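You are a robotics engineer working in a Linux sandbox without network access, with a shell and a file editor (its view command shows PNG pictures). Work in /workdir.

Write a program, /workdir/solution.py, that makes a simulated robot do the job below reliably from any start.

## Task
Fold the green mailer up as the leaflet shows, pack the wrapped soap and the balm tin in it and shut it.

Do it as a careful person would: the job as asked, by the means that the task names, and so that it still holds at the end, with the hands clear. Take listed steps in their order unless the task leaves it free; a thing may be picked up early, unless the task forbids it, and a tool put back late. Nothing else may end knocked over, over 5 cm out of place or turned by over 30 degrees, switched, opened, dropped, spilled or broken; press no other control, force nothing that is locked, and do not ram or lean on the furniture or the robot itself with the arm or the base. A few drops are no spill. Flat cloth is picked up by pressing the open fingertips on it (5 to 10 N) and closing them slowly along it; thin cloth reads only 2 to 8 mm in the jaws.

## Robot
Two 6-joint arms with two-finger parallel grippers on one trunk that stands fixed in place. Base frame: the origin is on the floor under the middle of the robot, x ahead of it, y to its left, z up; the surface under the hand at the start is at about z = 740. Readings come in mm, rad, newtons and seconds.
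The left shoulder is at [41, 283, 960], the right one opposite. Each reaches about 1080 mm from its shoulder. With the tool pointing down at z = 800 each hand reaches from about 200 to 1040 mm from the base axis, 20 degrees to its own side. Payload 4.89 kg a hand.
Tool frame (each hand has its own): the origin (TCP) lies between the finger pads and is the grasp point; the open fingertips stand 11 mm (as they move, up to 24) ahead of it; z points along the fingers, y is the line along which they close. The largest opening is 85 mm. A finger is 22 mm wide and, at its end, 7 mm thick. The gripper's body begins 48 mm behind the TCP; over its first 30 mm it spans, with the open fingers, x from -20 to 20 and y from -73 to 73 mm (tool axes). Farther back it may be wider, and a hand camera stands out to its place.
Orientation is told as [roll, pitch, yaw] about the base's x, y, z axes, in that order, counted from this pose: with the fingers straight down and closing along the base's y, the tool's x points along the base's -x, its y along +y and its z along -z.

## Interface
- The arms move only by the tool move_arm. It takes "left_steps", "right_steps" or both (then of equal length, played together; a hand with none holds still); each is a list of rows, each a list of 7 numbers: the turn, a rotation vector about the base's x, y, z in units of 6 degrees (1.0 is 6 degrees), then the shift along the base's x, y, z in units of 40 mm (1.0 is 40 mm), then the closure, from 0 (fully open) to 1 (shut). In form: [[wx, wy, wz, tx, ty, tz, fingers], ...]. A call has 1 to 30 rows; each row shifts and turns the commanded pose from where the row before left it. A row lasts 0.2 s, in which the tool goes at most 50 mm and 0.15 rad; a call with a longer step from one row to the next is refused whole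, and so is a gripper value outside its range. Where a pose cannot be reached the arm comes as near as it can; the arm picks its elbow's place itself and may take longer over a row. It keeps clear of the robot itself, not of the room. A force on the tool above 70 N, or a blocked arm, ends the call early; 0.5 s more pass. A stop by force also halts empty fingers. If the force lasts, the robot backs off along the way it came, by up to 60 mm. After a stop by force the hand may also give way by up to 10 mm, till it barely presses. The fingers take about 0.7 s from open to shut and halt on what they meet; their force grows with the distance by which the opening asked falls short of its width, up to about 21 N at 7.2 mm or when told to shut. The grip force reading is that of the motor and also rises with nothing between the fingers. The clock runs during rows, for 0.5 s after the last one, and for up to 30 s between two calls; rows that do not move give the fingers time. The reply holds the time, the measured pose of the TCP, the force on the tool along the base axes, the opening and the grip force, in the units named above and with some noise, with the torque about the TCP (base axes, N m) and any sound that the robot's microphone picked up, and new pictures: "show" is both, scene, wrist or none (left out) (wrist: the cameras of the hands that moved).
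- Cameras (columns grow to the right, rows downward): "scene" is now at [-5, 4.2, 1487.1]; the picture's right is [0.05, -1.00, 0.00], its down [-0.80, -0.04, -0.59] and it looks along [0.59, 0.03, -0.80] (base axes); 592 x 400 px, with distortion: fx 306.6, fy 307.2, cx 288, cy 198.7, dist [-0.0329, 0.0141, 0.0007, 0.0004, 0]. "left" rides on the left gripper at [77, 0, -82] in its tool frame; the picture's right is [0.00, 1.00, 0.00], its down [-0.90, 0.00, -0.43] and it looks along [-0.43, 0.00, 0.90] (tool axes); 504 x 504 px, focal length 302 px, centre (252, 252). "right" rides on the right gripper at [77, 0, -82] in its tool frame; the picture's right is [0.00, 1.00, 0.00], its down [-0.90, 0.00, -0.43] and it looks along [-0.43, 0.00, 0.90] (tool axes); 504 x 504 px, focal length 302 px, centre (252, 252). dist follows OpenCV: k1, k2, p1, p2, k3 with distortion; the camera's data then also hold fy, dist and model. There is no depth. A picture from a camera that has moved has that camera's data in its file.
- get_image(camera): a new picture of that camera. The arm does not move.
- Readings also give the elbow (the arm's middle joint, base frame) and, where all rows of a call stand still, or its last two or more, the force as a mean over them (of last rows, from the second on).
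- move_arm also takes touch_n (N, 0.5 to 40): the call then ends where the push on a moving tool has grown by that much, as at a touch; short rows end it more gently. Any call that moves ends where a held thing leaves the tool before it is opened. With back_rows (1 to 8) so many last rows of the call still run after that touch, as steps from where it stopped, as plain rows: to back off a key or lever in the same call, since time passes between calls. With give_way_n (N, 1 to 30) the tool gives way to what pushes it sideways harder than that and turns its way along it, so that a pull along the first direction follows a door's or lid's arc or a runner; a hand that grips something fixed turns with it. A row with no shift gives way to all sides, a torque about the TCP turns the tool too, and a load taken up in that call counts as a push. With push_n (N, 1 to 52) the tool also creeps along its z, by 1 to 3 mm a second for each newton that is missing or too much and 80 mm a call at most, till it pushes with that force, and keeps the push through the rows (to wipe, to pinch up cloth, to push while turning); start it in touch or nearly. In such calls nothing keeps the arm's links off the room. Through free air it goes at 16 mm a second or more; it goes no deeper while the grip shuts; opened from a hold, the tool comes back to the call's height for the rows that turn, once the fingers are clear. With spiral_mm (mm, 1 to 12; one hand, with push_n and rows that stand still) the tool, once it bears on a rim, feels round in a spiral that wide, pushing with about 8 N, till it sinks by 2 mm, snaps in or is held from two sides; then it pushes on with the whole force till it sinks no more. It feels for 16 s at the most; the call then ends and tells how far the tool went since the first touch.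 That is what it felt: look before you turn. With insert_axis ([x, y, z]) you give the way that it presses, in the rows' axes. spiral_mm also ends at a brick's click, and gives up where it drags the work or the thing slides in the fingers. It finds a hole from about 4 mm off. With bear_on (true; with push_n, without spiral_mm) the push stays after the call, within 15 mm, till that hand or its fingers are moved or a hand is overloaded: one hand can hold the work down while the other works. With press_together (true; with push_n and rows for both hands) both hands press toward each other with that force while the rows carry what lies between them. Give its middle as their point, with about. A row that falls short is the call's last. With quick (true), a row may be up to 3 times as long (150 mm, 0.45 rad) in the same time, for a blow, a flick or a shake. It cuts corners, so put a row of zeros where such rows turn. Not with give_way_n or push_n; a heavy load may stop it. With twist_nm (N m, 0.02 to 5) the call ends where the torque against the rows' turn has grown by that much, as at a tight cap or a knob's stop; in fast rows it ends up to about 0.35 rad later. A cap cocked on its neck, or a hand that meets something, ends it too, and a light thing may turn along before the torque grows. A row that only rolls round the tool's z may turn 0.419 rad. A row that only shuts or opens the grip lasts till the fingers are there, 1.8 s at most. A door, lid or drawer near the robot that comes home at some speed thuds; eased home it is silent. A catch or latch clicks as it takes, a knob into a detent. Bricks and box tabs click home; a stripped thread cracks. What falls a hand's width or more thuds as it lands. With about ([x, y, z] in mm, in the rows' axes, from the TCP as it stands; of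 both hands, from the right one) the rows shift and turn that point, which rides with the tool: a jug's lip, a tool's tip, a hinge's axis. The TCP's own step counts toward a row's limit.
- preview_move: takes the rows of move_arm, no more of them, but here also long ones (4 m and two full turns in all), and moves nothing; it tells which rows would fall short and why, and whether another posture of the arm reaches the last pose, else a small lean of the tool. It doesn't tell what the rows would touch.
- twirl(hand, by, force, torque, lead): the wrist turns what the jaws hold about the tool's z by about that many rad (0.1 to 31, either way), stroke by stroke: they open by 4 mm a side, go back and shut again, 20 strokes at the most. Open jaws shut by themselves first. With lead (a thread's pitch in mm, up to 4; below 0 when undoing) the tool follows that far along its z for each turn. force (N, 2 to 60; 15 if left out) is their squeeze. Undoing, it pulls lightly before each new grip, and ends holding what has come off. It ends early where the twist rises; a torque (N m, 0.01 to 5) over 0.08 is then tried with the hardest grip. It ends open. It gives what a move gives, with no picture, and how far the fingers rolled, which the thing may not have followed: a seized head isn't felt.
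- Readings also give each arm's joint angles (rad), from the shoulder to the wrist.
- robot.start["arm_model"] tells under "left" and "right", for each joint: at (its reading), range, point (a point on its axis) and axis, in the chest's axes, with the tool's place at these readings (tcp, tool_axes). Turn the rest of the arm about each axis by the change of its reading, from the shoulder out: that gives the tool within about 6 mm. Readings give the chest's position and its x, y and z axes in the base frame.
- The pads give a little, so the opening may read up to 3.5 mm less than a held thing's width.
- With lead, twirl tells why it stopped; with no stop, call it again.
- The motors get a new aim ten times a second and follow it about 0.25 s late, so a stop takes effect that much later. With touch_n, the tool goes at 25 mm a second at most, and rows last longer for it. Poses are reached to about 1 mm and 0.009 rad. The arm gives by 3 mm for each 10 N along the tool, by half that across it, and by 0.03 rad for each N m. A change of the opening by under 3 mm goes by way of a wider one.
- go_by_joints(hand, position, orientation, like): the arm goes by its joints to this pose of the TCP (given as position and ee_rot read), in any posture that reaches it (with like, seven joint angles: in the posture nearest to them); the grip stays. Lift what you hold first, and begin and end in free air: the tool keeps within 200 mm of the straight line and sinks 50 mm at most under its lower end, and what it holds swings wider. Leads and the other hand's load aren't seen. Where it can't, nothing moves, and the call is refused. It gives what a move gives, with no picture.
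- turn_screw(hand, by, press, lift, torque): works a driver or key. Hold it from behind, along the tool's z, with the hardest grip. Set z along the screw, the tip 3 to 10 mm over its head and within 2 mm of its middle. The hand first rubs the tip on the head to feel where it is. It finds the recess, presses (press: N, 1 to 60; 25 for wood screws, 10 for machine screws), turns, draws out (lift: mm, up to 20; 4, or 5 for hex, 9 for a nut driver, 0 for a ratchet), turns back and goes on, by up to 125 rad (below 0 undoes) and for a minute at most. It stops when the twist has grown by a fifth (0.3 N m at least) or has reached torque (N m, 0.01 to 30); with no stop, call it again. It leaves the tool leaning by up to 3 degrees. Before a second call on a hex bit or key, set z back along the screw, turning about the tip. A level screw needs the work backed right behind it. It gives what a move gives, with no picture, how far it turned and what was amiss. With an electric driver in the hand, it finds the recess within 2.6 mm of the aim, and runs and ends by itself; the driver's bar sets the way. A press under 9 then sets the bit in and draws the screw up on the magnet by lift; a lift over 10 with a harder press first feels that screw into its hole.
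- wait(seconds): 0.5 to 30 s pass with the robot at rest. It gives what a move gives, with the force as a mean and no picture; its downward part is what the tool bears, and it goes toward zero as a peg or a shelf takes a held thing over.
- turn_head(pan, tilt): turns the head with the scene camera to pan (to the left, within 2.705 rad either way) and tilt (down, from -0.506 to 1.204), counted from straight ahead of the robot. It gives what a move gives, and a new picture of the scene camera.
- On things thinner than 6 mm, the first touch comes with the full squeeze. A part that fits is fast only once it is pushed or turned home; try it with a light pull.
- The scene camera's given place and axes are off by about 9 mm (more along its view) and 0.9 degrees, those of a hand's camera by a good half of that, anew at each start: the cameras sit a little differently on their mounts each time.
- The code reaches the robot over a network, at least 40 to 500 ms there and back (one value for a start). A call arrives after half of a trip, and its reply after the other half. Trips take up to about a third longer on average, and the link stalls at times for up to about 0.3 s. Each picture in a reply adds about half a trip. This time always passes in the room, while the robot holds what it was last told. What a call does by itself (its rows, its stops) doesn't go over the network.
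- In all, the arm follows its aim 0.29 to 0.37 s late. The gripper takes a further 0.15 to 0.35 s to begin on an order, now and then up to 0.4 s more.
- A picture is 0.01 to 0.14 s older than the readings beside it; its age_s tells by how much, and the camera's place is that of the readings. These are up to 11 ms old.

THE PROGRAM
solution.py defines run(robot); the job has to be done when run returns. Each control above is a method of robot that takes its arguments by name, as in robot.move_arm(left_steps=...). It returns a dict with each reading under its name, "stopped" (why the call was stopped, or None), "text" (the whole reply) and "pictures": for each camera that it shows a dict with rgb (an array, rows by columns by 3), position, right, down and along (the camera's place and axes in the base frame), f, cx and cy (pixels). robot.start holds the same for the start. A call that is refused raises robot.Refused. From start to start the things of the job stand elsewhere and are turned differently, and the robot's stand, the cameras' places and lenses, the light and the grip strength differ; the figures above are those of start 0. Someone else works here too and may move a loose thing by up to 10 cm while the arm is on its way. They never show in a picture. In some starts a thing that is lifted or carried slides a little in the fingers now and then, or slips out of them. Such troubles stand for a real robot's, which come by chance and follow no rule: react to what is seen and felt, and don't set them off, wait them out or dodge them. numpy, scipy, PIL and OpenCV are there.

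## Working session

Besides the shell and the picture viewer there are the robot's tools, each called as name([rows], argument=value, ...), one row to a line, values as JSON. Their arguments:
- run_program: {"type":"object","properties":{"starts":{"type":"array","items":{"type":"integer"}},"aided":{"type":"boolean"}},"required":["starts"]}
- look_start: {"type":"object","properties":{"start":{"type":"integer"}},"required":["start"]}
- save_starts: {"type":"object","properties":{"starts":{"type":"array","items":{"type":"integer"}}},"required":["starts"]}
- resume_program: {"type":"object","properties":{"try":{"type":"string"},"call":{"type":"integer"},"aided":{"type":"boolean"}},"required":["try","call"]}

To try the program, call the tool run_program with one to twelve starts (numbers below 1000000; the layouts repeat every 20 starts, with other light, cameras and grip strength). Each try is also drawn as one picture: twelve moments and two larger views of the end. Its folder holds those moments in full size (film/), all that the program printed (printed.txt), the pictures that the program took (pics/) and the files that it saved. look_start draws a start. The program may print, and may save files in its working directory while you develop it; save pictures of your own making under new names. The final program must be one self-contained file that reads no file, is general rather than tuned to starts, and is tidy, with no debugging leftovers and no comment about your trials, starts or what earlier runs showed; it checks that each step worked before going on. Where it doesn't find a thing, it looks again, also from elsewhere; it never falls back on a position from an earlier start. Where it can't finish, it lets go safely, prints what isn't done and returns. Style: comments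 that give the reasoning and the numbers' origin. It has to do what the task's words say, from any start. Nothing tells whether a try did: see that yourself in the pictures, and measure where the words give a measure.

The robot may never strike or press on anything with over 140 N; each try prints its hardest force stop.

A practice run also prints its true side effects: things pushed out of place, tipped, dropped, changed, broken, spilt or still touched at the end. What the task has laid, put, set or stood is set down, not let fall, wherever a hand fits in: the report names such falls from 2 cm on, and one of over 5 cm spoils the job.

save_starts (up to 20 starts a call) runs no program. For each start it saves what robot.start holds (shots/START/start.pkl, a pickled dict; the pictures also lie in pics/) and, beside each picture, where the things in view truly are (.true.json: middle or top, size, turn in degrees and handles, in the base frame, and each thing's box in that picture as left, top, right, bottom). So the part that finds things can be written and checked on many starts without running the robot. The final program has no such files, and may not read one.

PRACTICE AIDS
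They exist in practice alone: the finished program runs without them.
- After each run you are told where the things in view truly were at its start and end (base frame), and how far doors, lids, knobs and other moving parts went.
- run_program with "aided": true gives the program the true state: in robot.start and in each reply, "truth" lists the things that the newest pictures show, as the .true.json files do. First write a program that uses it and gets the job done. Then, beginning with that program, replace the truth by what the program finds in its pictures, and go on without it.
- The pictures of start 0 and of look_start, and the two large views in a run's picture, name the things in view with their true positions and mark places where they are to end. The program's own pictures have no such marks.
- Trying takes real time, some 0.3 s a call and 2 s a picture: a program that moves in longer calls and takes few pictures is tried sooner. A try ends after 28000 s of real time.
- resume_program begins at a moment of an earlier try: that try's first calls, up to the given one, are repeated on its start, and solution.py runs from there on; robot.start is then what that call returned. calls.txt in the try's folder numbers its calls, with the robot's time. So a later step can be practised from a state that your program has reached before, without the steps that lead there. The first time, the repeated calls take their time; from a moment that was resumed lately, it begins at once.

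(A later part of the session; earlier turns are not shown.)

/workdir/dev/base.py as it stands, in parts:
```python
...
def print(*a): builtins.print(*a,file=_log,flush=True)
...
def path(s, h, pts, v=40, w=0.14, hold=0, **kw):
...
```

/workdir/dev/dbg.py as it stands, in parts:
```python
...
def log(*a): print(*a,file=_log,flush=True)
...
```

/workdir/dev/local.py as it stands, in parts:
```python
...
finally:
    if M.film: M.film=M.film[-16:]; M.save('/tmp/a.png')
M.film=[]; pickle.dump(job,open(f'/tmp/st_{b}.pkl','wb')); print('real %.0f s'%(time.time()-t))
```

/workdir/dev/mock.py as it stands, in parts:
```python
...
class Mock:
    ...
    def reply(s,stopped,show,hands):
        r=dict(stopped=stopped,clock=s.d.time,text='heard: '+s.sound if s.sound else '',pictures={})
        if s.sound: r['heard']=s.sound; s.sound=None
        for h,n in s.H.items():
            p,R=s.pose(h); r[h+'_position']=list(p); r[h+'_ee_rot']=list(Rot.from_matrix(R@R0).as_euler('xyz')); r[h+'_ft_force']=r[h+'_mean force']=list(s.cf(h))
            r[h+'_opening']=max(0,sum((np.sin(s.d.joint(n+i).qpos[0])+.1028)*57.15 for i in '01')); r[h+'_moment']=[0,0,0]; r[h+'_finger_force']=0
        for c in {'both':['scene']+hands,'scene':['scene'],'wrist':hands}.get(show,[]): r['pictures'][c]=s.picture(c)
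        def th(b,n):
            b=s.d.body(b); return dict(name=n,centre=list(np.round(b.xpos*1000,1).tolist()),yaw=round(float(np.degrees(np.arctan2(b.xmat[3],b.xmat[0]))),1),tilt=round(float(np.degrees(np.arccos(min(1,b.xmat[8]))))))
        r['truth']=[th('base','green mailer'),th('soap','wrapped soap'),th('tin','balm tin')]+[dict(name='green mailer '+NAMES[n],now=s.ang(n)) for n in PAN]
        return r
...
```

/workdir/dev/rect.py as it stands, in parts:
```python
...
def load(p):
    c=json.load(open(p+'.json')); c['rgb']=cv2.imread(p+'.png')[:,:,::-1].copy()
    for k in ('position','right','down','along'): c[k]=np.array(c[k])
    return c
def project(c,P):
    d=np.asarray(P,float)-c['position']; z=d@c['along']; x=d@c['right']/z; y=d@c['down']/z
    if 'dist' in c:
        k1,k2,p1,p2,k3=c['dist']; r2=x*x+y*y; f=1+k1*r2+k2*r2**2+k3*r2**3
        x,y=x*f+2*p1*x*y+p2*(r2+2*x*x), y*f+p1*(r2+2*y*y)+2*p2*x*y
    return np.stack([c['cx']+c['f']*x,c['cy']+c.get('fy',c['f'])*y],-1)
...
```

View /workdir/runs/022_start46/film.png

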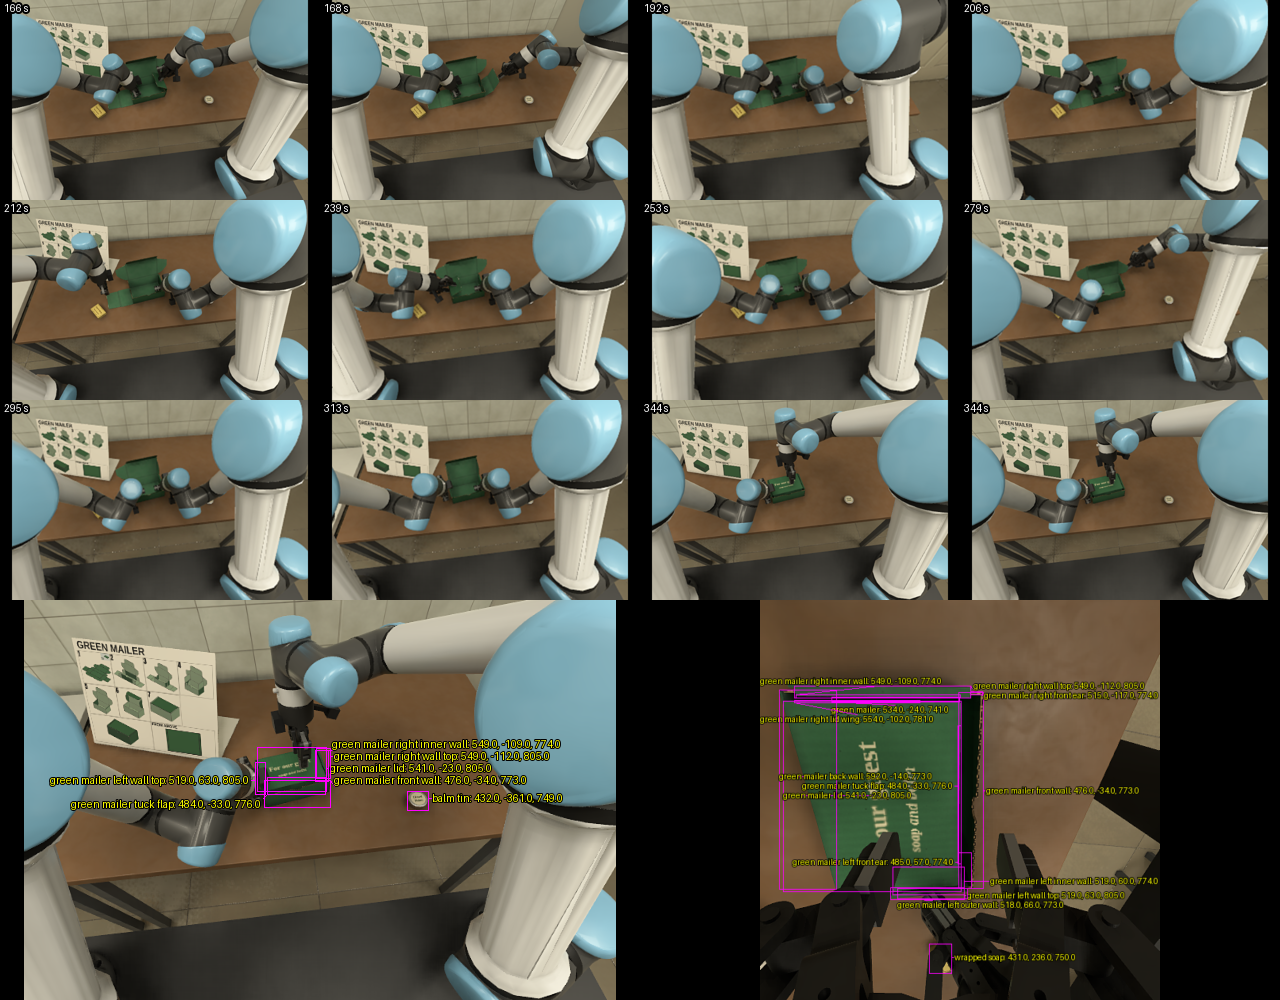

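```bash
cd /workdir; cp dev/steps.py dev/steps_022.py; cp dev/p1_core.py dev/p1_core_022.py; ls runs/022_start46/pics runs/022_start46/film; cat dev/rect.py dev/mont.py dev/base.py | head -80
```

```text
runs/022_start46/film:
00_166s.png
01_168s.png
02_192s.png
03_206s.png
04_212s.png
05_239s.png
06_253s.png
07_279s.png
08_295s.png
09_313s.png
10_344s.png
11_344s.png

runs/022_start46/pics:
089_scene.json
089_scene.png
111_left.json
111_left.png
111_scene.json
111_scene.png
138_scene.json
138_scene.png
178_right.json
178_right.png
178_scene.json
178_scene.png
import cv2,json,numpy as np
def load(p):
    c=json.load(open(p+'.json')); c['rgb']=cv2.imread(p+'.png')[:,:,::-1].copy()
    for k in ('position','right','down','along'): c[k]=np.array(c[k])
    return c
def project(c,P):
    d=np.asarray(P,float)-c['position']; z=d@c['along']; x=d@c['right']/z; y=d@c['down']/z
    if 'dist' in c:
        k1,k2,p1,p2,k3=c['dist']; r2=x*x+y*y; f=1+k1*r2+k2*r2**2+k3*r2**3
        x,y=x*f+2*p1*x*y+p2*(r2+2*x*x), y*f+p1*(r2+2*y*y)+2*p2*x*y
    return np.stack([c['cx']+c['f']*x,c['cy']+c.get('fy',c['f'])*y],-1)
def rectify(c,ctr,yaw,xr,yr,s,z=741.6):
    X,Y=np.meshgrid(np.arange(xr[0],xr[1],1/s),np.arange(yr[1],yr[0],-1/s)); a=np.radians(yaw)
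    P=np.stack([ctr[0]+X*np.cos(a)-Y*np.sin(a),ctr[1]+X*np.sin(a)+Y*np.cos(a),np.full_like(X,z)],-1)
    uv=project(c,P).astype(np.float32)-0.5
    im=cv2.remap(c['rgb'],uv[...,0],uv[...,1],cv2.INTER_CUBIC)
    im=np.clip(255*(im/255.)**0.7,0,255).astype(np.uint8)[:,:,::-1].copy()
    for x in range(int(np.ceil(xr[0]/10))*10,xr[1],10):
        for y in range(int(np.ceil(yr[0]/10))*10,yr[1],10):
            cv2.circle(im,(int((x-xr[0])*s),int((yr[1]-y)*s)),2 if x%50==0 and y%50==0 else 0,(255,255,255),-1)
            if x%50==0 and y%50==0: cv2.putText(im,f'{x},{y}',(int((x-xr[0])*s)+3,int((yr[1]-y)*s)-3),0,0.35,(0,255,255),1)
    return im
import sys, cv2, numpy as np
# usage: mont.py out cols scale flip files...
out,cols,scale,flip=sys.argv[1],int(sys.argv[2]),float(sys.argv[3]),int(sys.argv[4])
ims=[]
for f in sys.argv[5:]:
    a=cv2.imread(f)
    if flip and 'scene' not in f and 'film' not in f: a=a[::-1,::-1]
    a=cv2.resize(a,None,fx=scale,fy=scale,interpolation=cv2.INTER_CUBIC if scale>1 else cv2.INTER_AREA)
    a=np.clip(255*(a/255.)**0.75,0,255).astype(np.uint8)
    cv2.putText(a,f.split('/')[-1][:-4],(4,14),0,0.5,(0,255,255),1)
    ims.append(a)
H=max(a.shape[0] for a in ims);W=max(a.shape[1] for a in ims)
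rows=(len(ims)+cols-1)//cols
M=np.zeros((H*rows,W*cols,3),np.uint8)
for i,a in enumerate(ims): M[i//cols*H:i//cols*H+a.shape[0],i%cols*W:i%cols*W+a.shape[1]]=a
cv2.imwrite(out,M)
import numpy as np, cv2, pickle
from scipy.spatial.transform import Rotation as Rot, Slerp
np.set_printoptions(suppress=True, precision=1, linewidth=200)
_log=open('log.txt','w')
import builtins
def print(*a): builtins.print(*a,file=_log,flush=True)
R0 = np.diag([-1., 1., -1.])
def rot(axis, deg):
    a = {'x':(1,0,0),'y':(0,1,0),'z':(0,0,1)}[axis] if isinstance(axis,str) else axis
    a = np.array(a,float); a/=np.linalg.norm(a)
    return Rot.from_rotvec(a*np.radians(deg)).as_matrix()
class Arms:
    def __init__(s, robot):
        s.r = robot; s.last = robot.start; s.p={}; s.R={}; s.g={}
        for h in ('left','right'):
            s.sync(h); s.g[h] = float(np.clip(1-s.last[h+'_opening']/85,0,1))
            if s.g[h]>0.97: s.g[h]=1.
    def meas(s,h):
        return np.array(s.last[h+'_position'],float), Rot.from_euler('xyz', s.last[h+'_ee_rot']).as_matrix()@R0
    def sync(s,h):
        s.p[h], s.R[h] = s.meas(h)
    def go(s, v=40, w=0.14, n=None, hold=0, **kw):
        goals={h:kw.pop(h) for h in ('left','right') if h in kw}
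        N=1
        for h,(p,R,g) in list(goals.items()):
            p=s.p[h] if p is None else np.array(p,float); R=s.R[h] if R is None else R; g=s.g[h] if g is None else g
            goals[h]=(p,R,g)
            N=max(N,int(np.ceil(np.linalg.norm(p-s.p[h])/v)),int(np.ceil(Rot.from_matrix(R@s.R[h].T).magnitude()/w)))
        if n: N=max(N,n)
        rows={}
        for h,(p,R,g) in goals.items():
            wv=Rot.from_matrix(R@s.R[h].T).as_rotvec()/N/np.radians(6); t=(p-s.p[h])/N/40
            rows[h+'_steps']=[[*map(float,wv),*map(float,t),float(g)]]*N+[[0,0,0,0,0,0,float(g)]]*hold
            s.p[h],s.R[h],s.g[h]=p,R,g
        for i in range(0,N+hold,30):
            s.last=s.r.move_arm(**{k:x[i:i+30] for k,x in rows.items()},**kw)
            if s.last['stopped']:
                print('STOPPED',s.last['stopped'][:90])
                for h in goals: s.sync(h)
                break
        return s.last
SHORT={'front wall':'F','back wall':'B','lid':'L','tuck flap':'T','left front ear':'lfe','right front ear':'rfe','left back ear':'lbe','right back ear':'rbe',
```

```bash
cd /workdir; cat > /tmp/lay.py <<'EOF'
import sys; sys.path.insert(0,'dev')
from rect import *
import pickle
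ims=[]
for s in range(20):
    c=load(f'shots/{s}/pics/000_scene'); T={t['name']:t for t in json.load(open(f'shots/{s}/pics/000_scene.true.json'))}
    st=pickle.load(open(f'shots/{s}/start.pkl','rb'))
    g=lambda n:(T[n]['centre'][:2]+[T[n]['yaw']]) if n in T else None
    print(s,g('green mailer'),g('wrapped soap'),g('balm tin'),'L',np.round(st['left_position']),'R',np.round(st['right_position']),st['head pan, tilt'],round(c['f']))
    Y,X=np.meshgrid(np.arange(800,-800,-4.),np.arange(1250,150,-4.))
    uv=project(c,np.stack([X,Y,X*0+741],-1)).astype(np.float32)-.5
    im=cv2.remap(c['rgb'],uv[...,0],uv[...,1],cv2.INTER_LINEAR); im=np.clip(255*(im/255.)**0.75,0,255).astype(np.uint8)[:,:,::-1].copy()
    cv2.putText(im,str(s),(4,16),0,.6,(0,255,255),2)
    for x in (300,500,700,900):
        for y in range(-600,601,200): cv2.circle(im,((800-y)//4,(1250-x)//4),1,(255,255,255),-1)
    ims.append(im)
cv2.imwrite('/tmp/a.png',np.vstack([np.hstack(ims[i:i+4]) for i in range(0,20,4)]))
print(st.keys(), {k:v for k,v in st['pictures']['scene'].items() if k!='rgb'})
EOF
python3 /tmp/lay.py
```

```text
Traceback (most recent call last):
  File "/tmp/lay.py", line 6, in <module>
    c=load(f'shots/{s}/pics/000_scene'); T={t['name']:t for t in json.load(open(f'shots/{s}/pics/000_scene.true.json'))}
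                                            ~^^^^^^^^
TypeError: string indices must be integers, not 'str'
```

View /tmp/a.png

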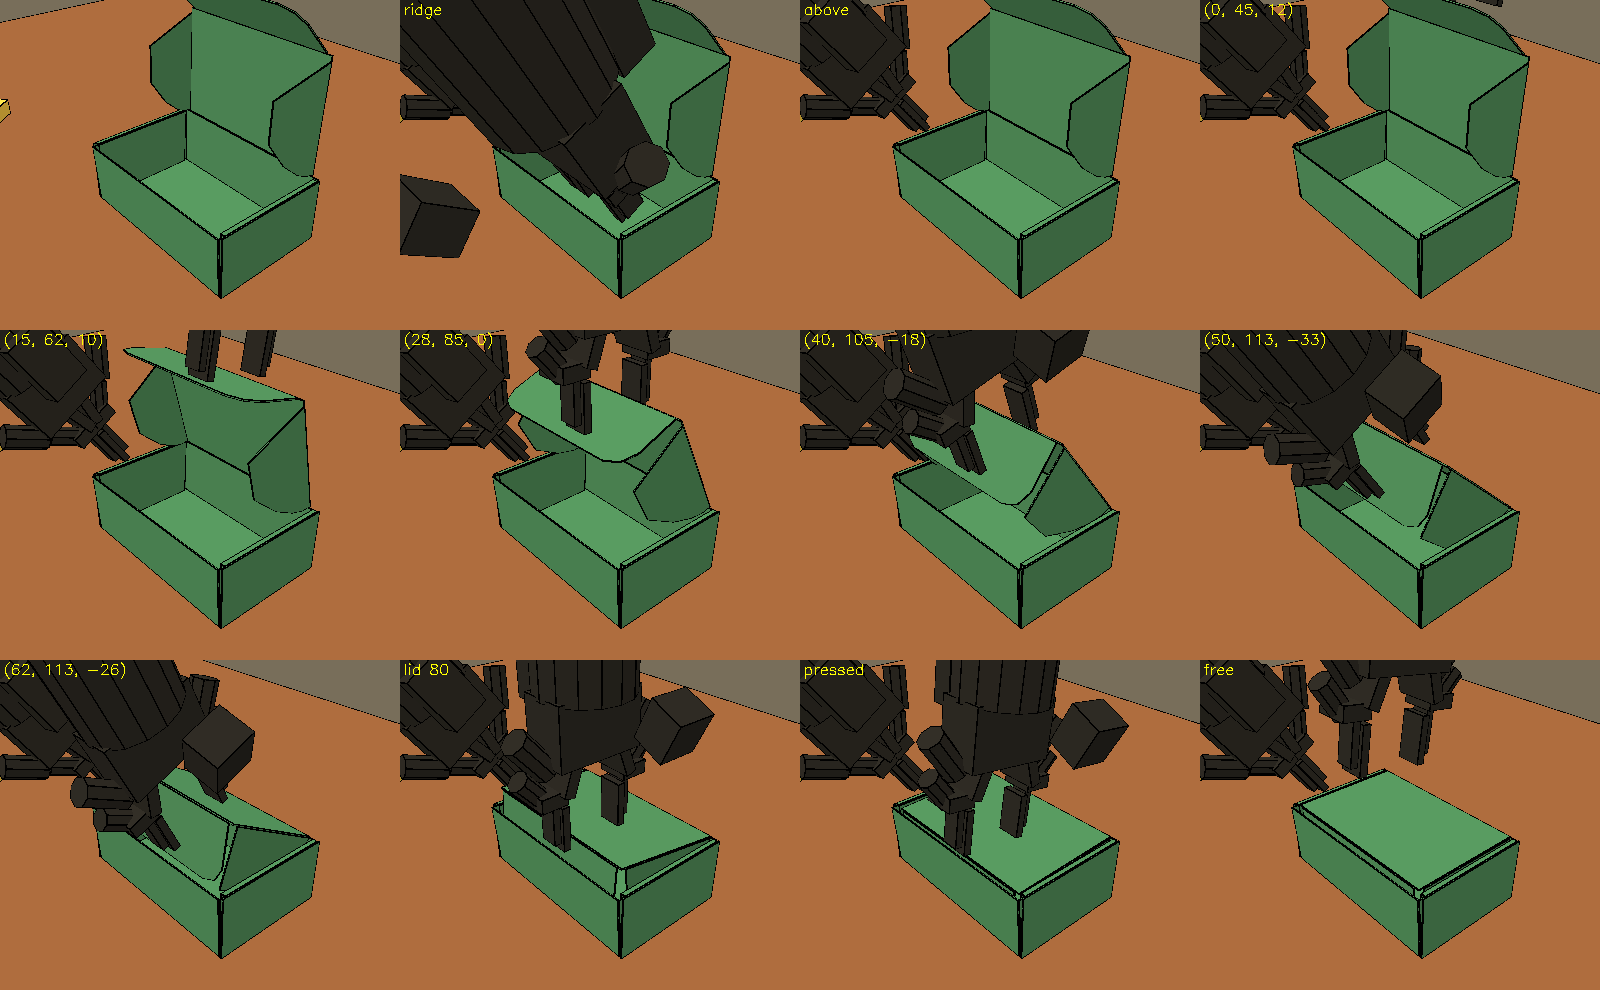

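```bash
cd /workdir; sed -i "s/000_scene.true.json'))}/000_scene.true.json'))['things']}/" /tmp/lay.py; python3 /tmp/lay.py
```

```text
0 [616.0, -50.0, 74.0] [428.0, 369.0, 40.0] [525.0, -326.0, 74.0] L [676. 201. 989.] R [ 691. -410. 1020.] [0.052, 0.935] 307
1 [446.0, -177.0, 35.0] [516.0, 253.0, -177.0] [519.0, -487.0, -77.0] L [ 615.   73. 1005.] R [ 485. -365. 1043.] [-0.117, 0.997] 274
2 [620.0, 14.0, 142.0] [702.0, 352.0, -64.0] [821.0, -192.0, 92.0] L [ 538.  266. 1052.] R [ 538. -156. 1065.] [0.124, 0.848] 311
3 [631.0, -170.0, -35.0] [486.0, 57.0, 161.0] [626.0, -440.0, 42.0] L [ 552.   99. 1035.] R [ 579. -429. 1082.] [-0.339, 0.932] 232
4 [504.0, -154.0, -23.0] [422.0, 154.0, 59.0] [337.0, -281.0, -16.0] L [ 553.   88. 1002.] R [ 581. -497.  983.] [-0.29, 1.035] 260
5 [637.0, 135.0, 177.0] [677.0, 443.0, -173.0] [627.0, -234.0, 80.0] L [ 510.  311. 1078.] R [ 653. -129.  983.] [0.115, 0.843] 262
6 [522.0, -26.0, -82.0] [431.0, 236.0, -143.0] [432.0, -361.0, -90.0] L [586. 140. 976.] R [ 555. -273. 1051.] [-0.162, 1.0] 305
7 [653.0, 157.0, -131.0] [598.0, 389.0, 39.0] [569.0, -237.0, -54.0] L [616. 373. 975.] R [ 551. -103.  998.] [0.019, 0.881] 261
8 [636.0, 109.0, -151.0] [526.0, 391.0, 51.0] [625.0, -194.0, 120.0] L [ 617.  434. 1049.] R [ 619. -136. 1048.] [0.178, 0.874] 258
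9 [588.0, 13.0, -106.0] [618.0, 370.0, -75.0] [582.0, -242.0, 21.0] L [ 511.  230. 1078.] R [ 668. -283.  990.] [0.038, 0.901] 274
10 [473.0, -90.0, -75.0] [512.0, 346.0, 94.0] [527.0, -399.0, -146.0] L [602. 194. 985.] R [ 573. -266. 1047.] [-0.058, 0.967] 249
11 [556.0, -95.0, -80.0] [473.0, 327.0, 81.0] [388.0, -345.0, 124.0] L [ 533.  173. 1077.] R [ 659. -377. 1070.] [0.082, 1.028] 271
12 [688.0, 77.0, -105.0] [688.0, 414.0, 155.0] [762.0, -152.0, -16.0] L [ 492.  350. 1015.] R [ 539. -153. 1081.] [0.195, 0.625] 290
13 [527.0, 81.0, -168.0] [525.0, 337.0, -128.0] [529.0, -277.0, -46.0] L [ 525.  312. 1056.] R [ 538. -156. 1069.] [0.122, 0.946] 288
14 [584.0, -52.0, 23.0] [499.0, 351.0, 61.0] [753.0, -229.0, -87.0] L [ 550.  259. 1054.] R [ 578. -248. 1082.] [0.052, 0.881] 276
15 [572.0, 152.0, 171.0] [540.0, 345.0, 174.0] [516.0, -283.0, 145.0] L [632. 469. 988.] R [ 545. -130. 1056.] [-0.051, 0.958] 290
16 [563.0, 19.0, 157.0] [469.0, 270.0, -118.0] [709.0, -375.0, -162.0] L [ 506.  242. 1081.] R [ 649. -283.  987.] [-0.113, 0.916] 235
17 [533.0, 85.0, -104.0] [609.0, 376.0, 128.0] [676.0, -230.0, 102.0] L [ 565.  364. 1007.] R [ 535. -167.  974.] [0.183, 0.913] 311
18 [517.0, -81.0, 18.0] [597.0, 311.0, -71.0] [462.0, -315.0, -75.0] L [ 540.  149. 1061.] R [ 638. -422. 1039.] [-0.113, 0.967] 291
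19 [441.0, -97.0, -127.0] [487.0, 280.0, -167.0] [375.0, -429.0, 52.0] L [ 551.  101. 1022.] R [ 640. -465. 1070.] [-0.185, 1.026] 271
dict_keys(['stopped', 'text', 'clock', 'left_position', 'left_ee_rot', 'left_ft_force', 'left_moment', 'left_opening', 'left_finger_force', 'left_joint angles', 'left_elbow', 'right_position', 'right_ee_rot', 'right_ft_force', 'right_moment', 'right_opening', 'right_finger_force', 'right_joint angles', 'right_elbow', 'chest position', 'chest axes', 'head pan, tilt', 'pictures', 'arm_model']) {'position': array([ -12.7,  -13.7, 1480. ]), 'right': array([-0.1833, -0.9831,  0.    ]), 'down': array([-0.841 ,  0.1568, -0.5179]), 'along': array([ 0.5091, -0.0949, -0.8555]), 'f': 270.7, 'cx': 288.0, 'cy': 198.7, 'fy': 271.2, 'dist': array([-0.0329,  0.0141,  0.0007,  0.0004,  0.    ]), 'model': 'radial', 'age_s': 0.023}
```

View /tmp/a.png

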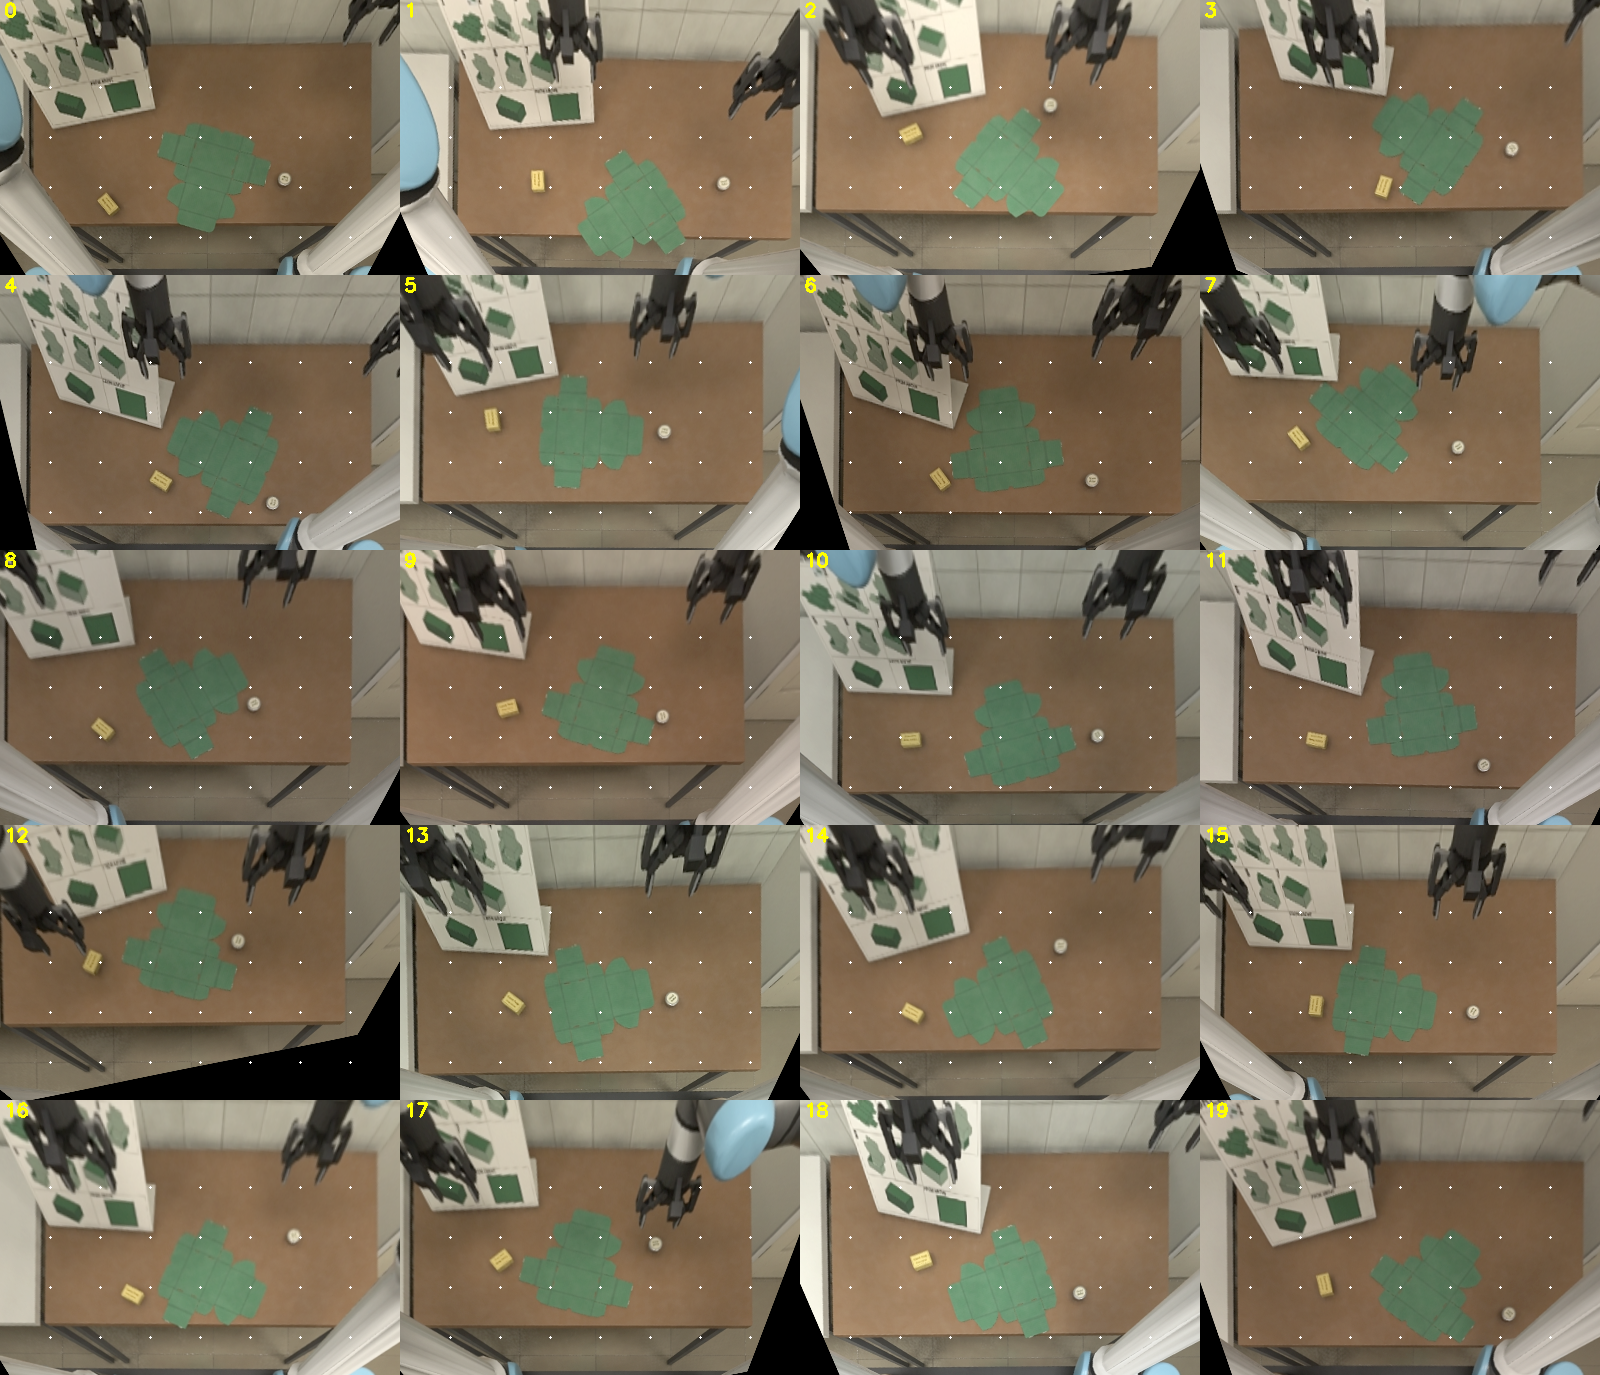

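```bash
cd /workdir
python3 dev/mont.py /tmp/a.png 4 0.8 1 runs/022_start46/pics/111_left.png runs/020_start46/pics/*right.png $(ls runs/014_start46/pics/*right.png | tail -1) runs/022_start46/pics/178_right.png shots/3/pics/000_left.png shots/3/pics/000_right.png shots/10/pics/000_right.png shots/9/pics/000_right.png
```

```text
(no output)
```

View /tmp/a.png

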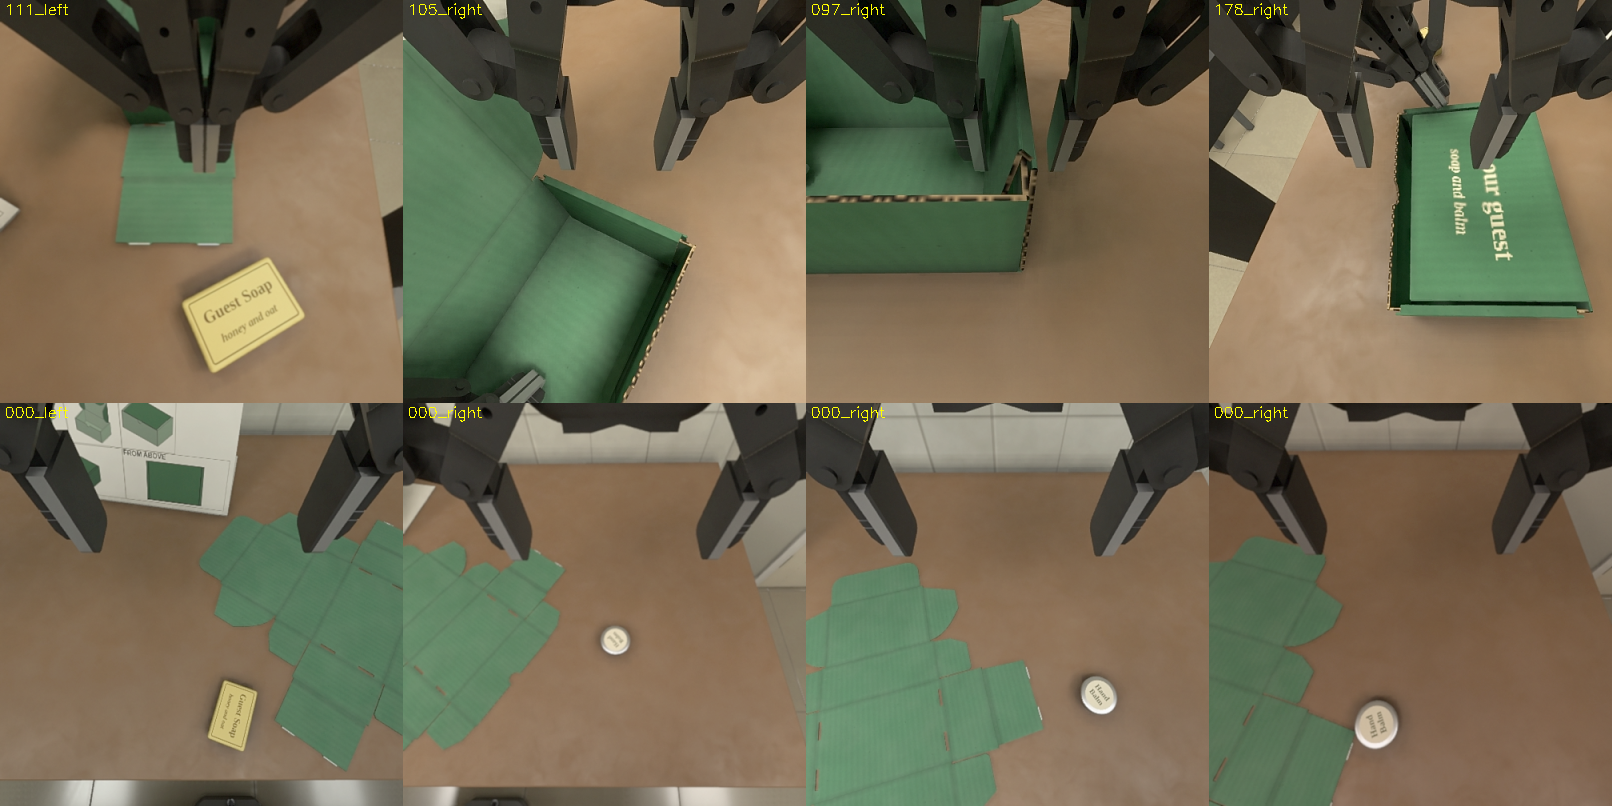

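```bash
cd /workdir; cat > /tmp/col.py <<'EOF'
import sys; sys.path.insert(0,'dev')
from rect import *
import os,collections
np.set_printoptions(precision=2,suppress=True,linewidth=200)
S=collections.defaultdict(list)
def feat(v): v=np.log(np.asarray(v,float)+4); return np.array([v[1]-v[0],v[1]-v[2],v[1]])
for s in os.listdir('shots'):
    T={t['name']:t for t in json.load(open(f'shots/{s}/pics/000_scene.true.json'))['things']}
    for cam in ('scene','left','right'):
        c=load(f'shots/{s}/pics/000_{cam}'); H,W=c['rgb'].shape[:2]
        def at(P,r):
            u,v=project(c,P).astype(int)
            if not(r<u<W-r and r<v<(H if cam=='scene' else 310)-r): return None
            return feat(np.median(c['rgb'][v-r:v+r+1,u-r:u+r+1].reshape(-1,3),0))
        L=np.log(c['rgb'].astype(float)+4); a=L[...,1]-L[...,0]; tb=feat(np.median(c['rgb'][(a<-0.2)&(c['rgb'][...,0]>70)],0))
        S['table'].append(tb)
        for n,z,r in (('green mailer',742,6),('wrapped soap',760,3),('balm tin',758,3)):
            f=at(T[n]['centre'][:2]+[z],r)
            if f is not None: S[n].append(f); S[n+'-t'].append(f-tb)
        if cam=='scene':
            f=at([330,0,0],3); f=at([240,0,740],3)
            if f is not None: S['floor'].append(f); S['floor-t'].append(f-tb)
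        else: S['grip'].append(feat(np.median(c['rgb'][440:470,20:50].reshape(-1,3),0)))
for k,v in S.items(): v=np.array(v); print(k.ljust(16),len(v),'G-R',np.percentile(v[:,0],[0,10,50,90,100]),'G-B',np.percentile(v[:,1],[0,10,50,90,100]),'G',np.percentile(v[:,2],[0,50,100]))
EOF
python3 /tmp/col.py; python3 - <<'EOF'
import sys; sys.path.insert(0,'/workdir/dev')
from rect import *
import os; os.chdir('/workdir')
rows=[]
for cam,n in (('scene','balm tin'),('right','balm tin'),('scene','wrapped soap'),('left','wrapped soap')):
    ims=[]
    for s in range(0,20,2):
        T={t['name']:t for t in json.load(open(f'shots/{s}/pics/000_scene.true.json'))['things']}
        c=load(f'shots/{s}/pics/000_{cam}'); u,v=project(c,T[n]['centre']); r=20 if cam=='scene' else 50
        ims.append(cv2.resize(cv2.getRectSubPix(c['rgb'],(2*r,2*r),(u,v)),(150,150),interpolation=cv2.INTER_NEAREST))
    rows.append(np.hstack(ims))
cv2.imwrite('/tmp/a.png',np.vstack(rows)[:,:,::-1])
EOF
```

```text
table            75 G-R [-0.38 -0.32 -0.29 -0.24 -0.21] G-B [0.25 0.32 0.37 0.4  0.45] G [4.16 4.38 4.7 ]
green mailer     57 G-R [0.3  0.37 0.4  0.45 0.46] G-B [0.29 0.32 0.36 0.4  0.46] G [4.43 4.63 4.96]
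green mailer-t   57 G-R [0.66 0.67 0.68 0.7  0.72] G-B [-0.03 -0.02 -0.    0.03  0.04] G [0.11 0.27 0.38]
wrapped soap     46 G-R [-0.23 -0.18 -0.15 -0.11 -0.08] G-B [0.47 0.55 0.59 0.63 0.69] G [4.48 5.13 5.38]
wrapped soap-t   46 G-R [0.05 0.13 0.14 0.15 0.16] G-B [0.13 0.2  0.23 0.25 0.28] G [0.2  0.74 0.82]
balm tin         40 G-R [-0.26 -0.11 -0.07 -0.02 -0.01] G-B [0.14 0.16 0.21 0.26 0.33] G [4.26 5.09 5.41]
balm tin-t       40 G-R [0.01 0.2  0.22 0.24 0.25] G-B [-0.22 -0.19 -0.17 -0.12 -0.01] G [-0.01  0.7   0.88]
floor            24 G-R [-0.17 -0.12 -0.09 -0.06  0.34] G-B [0.21 0.23 0.25 0.32 0.34] G [4.09 4.46 4.8 ]
floor-t          24 G-R [0.15 0.18 0.2  0.21 0.64] G-B [-0.14 -0.14 -0.12 -0.09 -0.05] G [-0.16  0.12  0.23]
grip             50 G-R [-0.19 -0.12 -0.06  0.    0.08] G-B [0.04 0.08 0.14 0.2  0.26] G [2.2  3.33 3.78]
```

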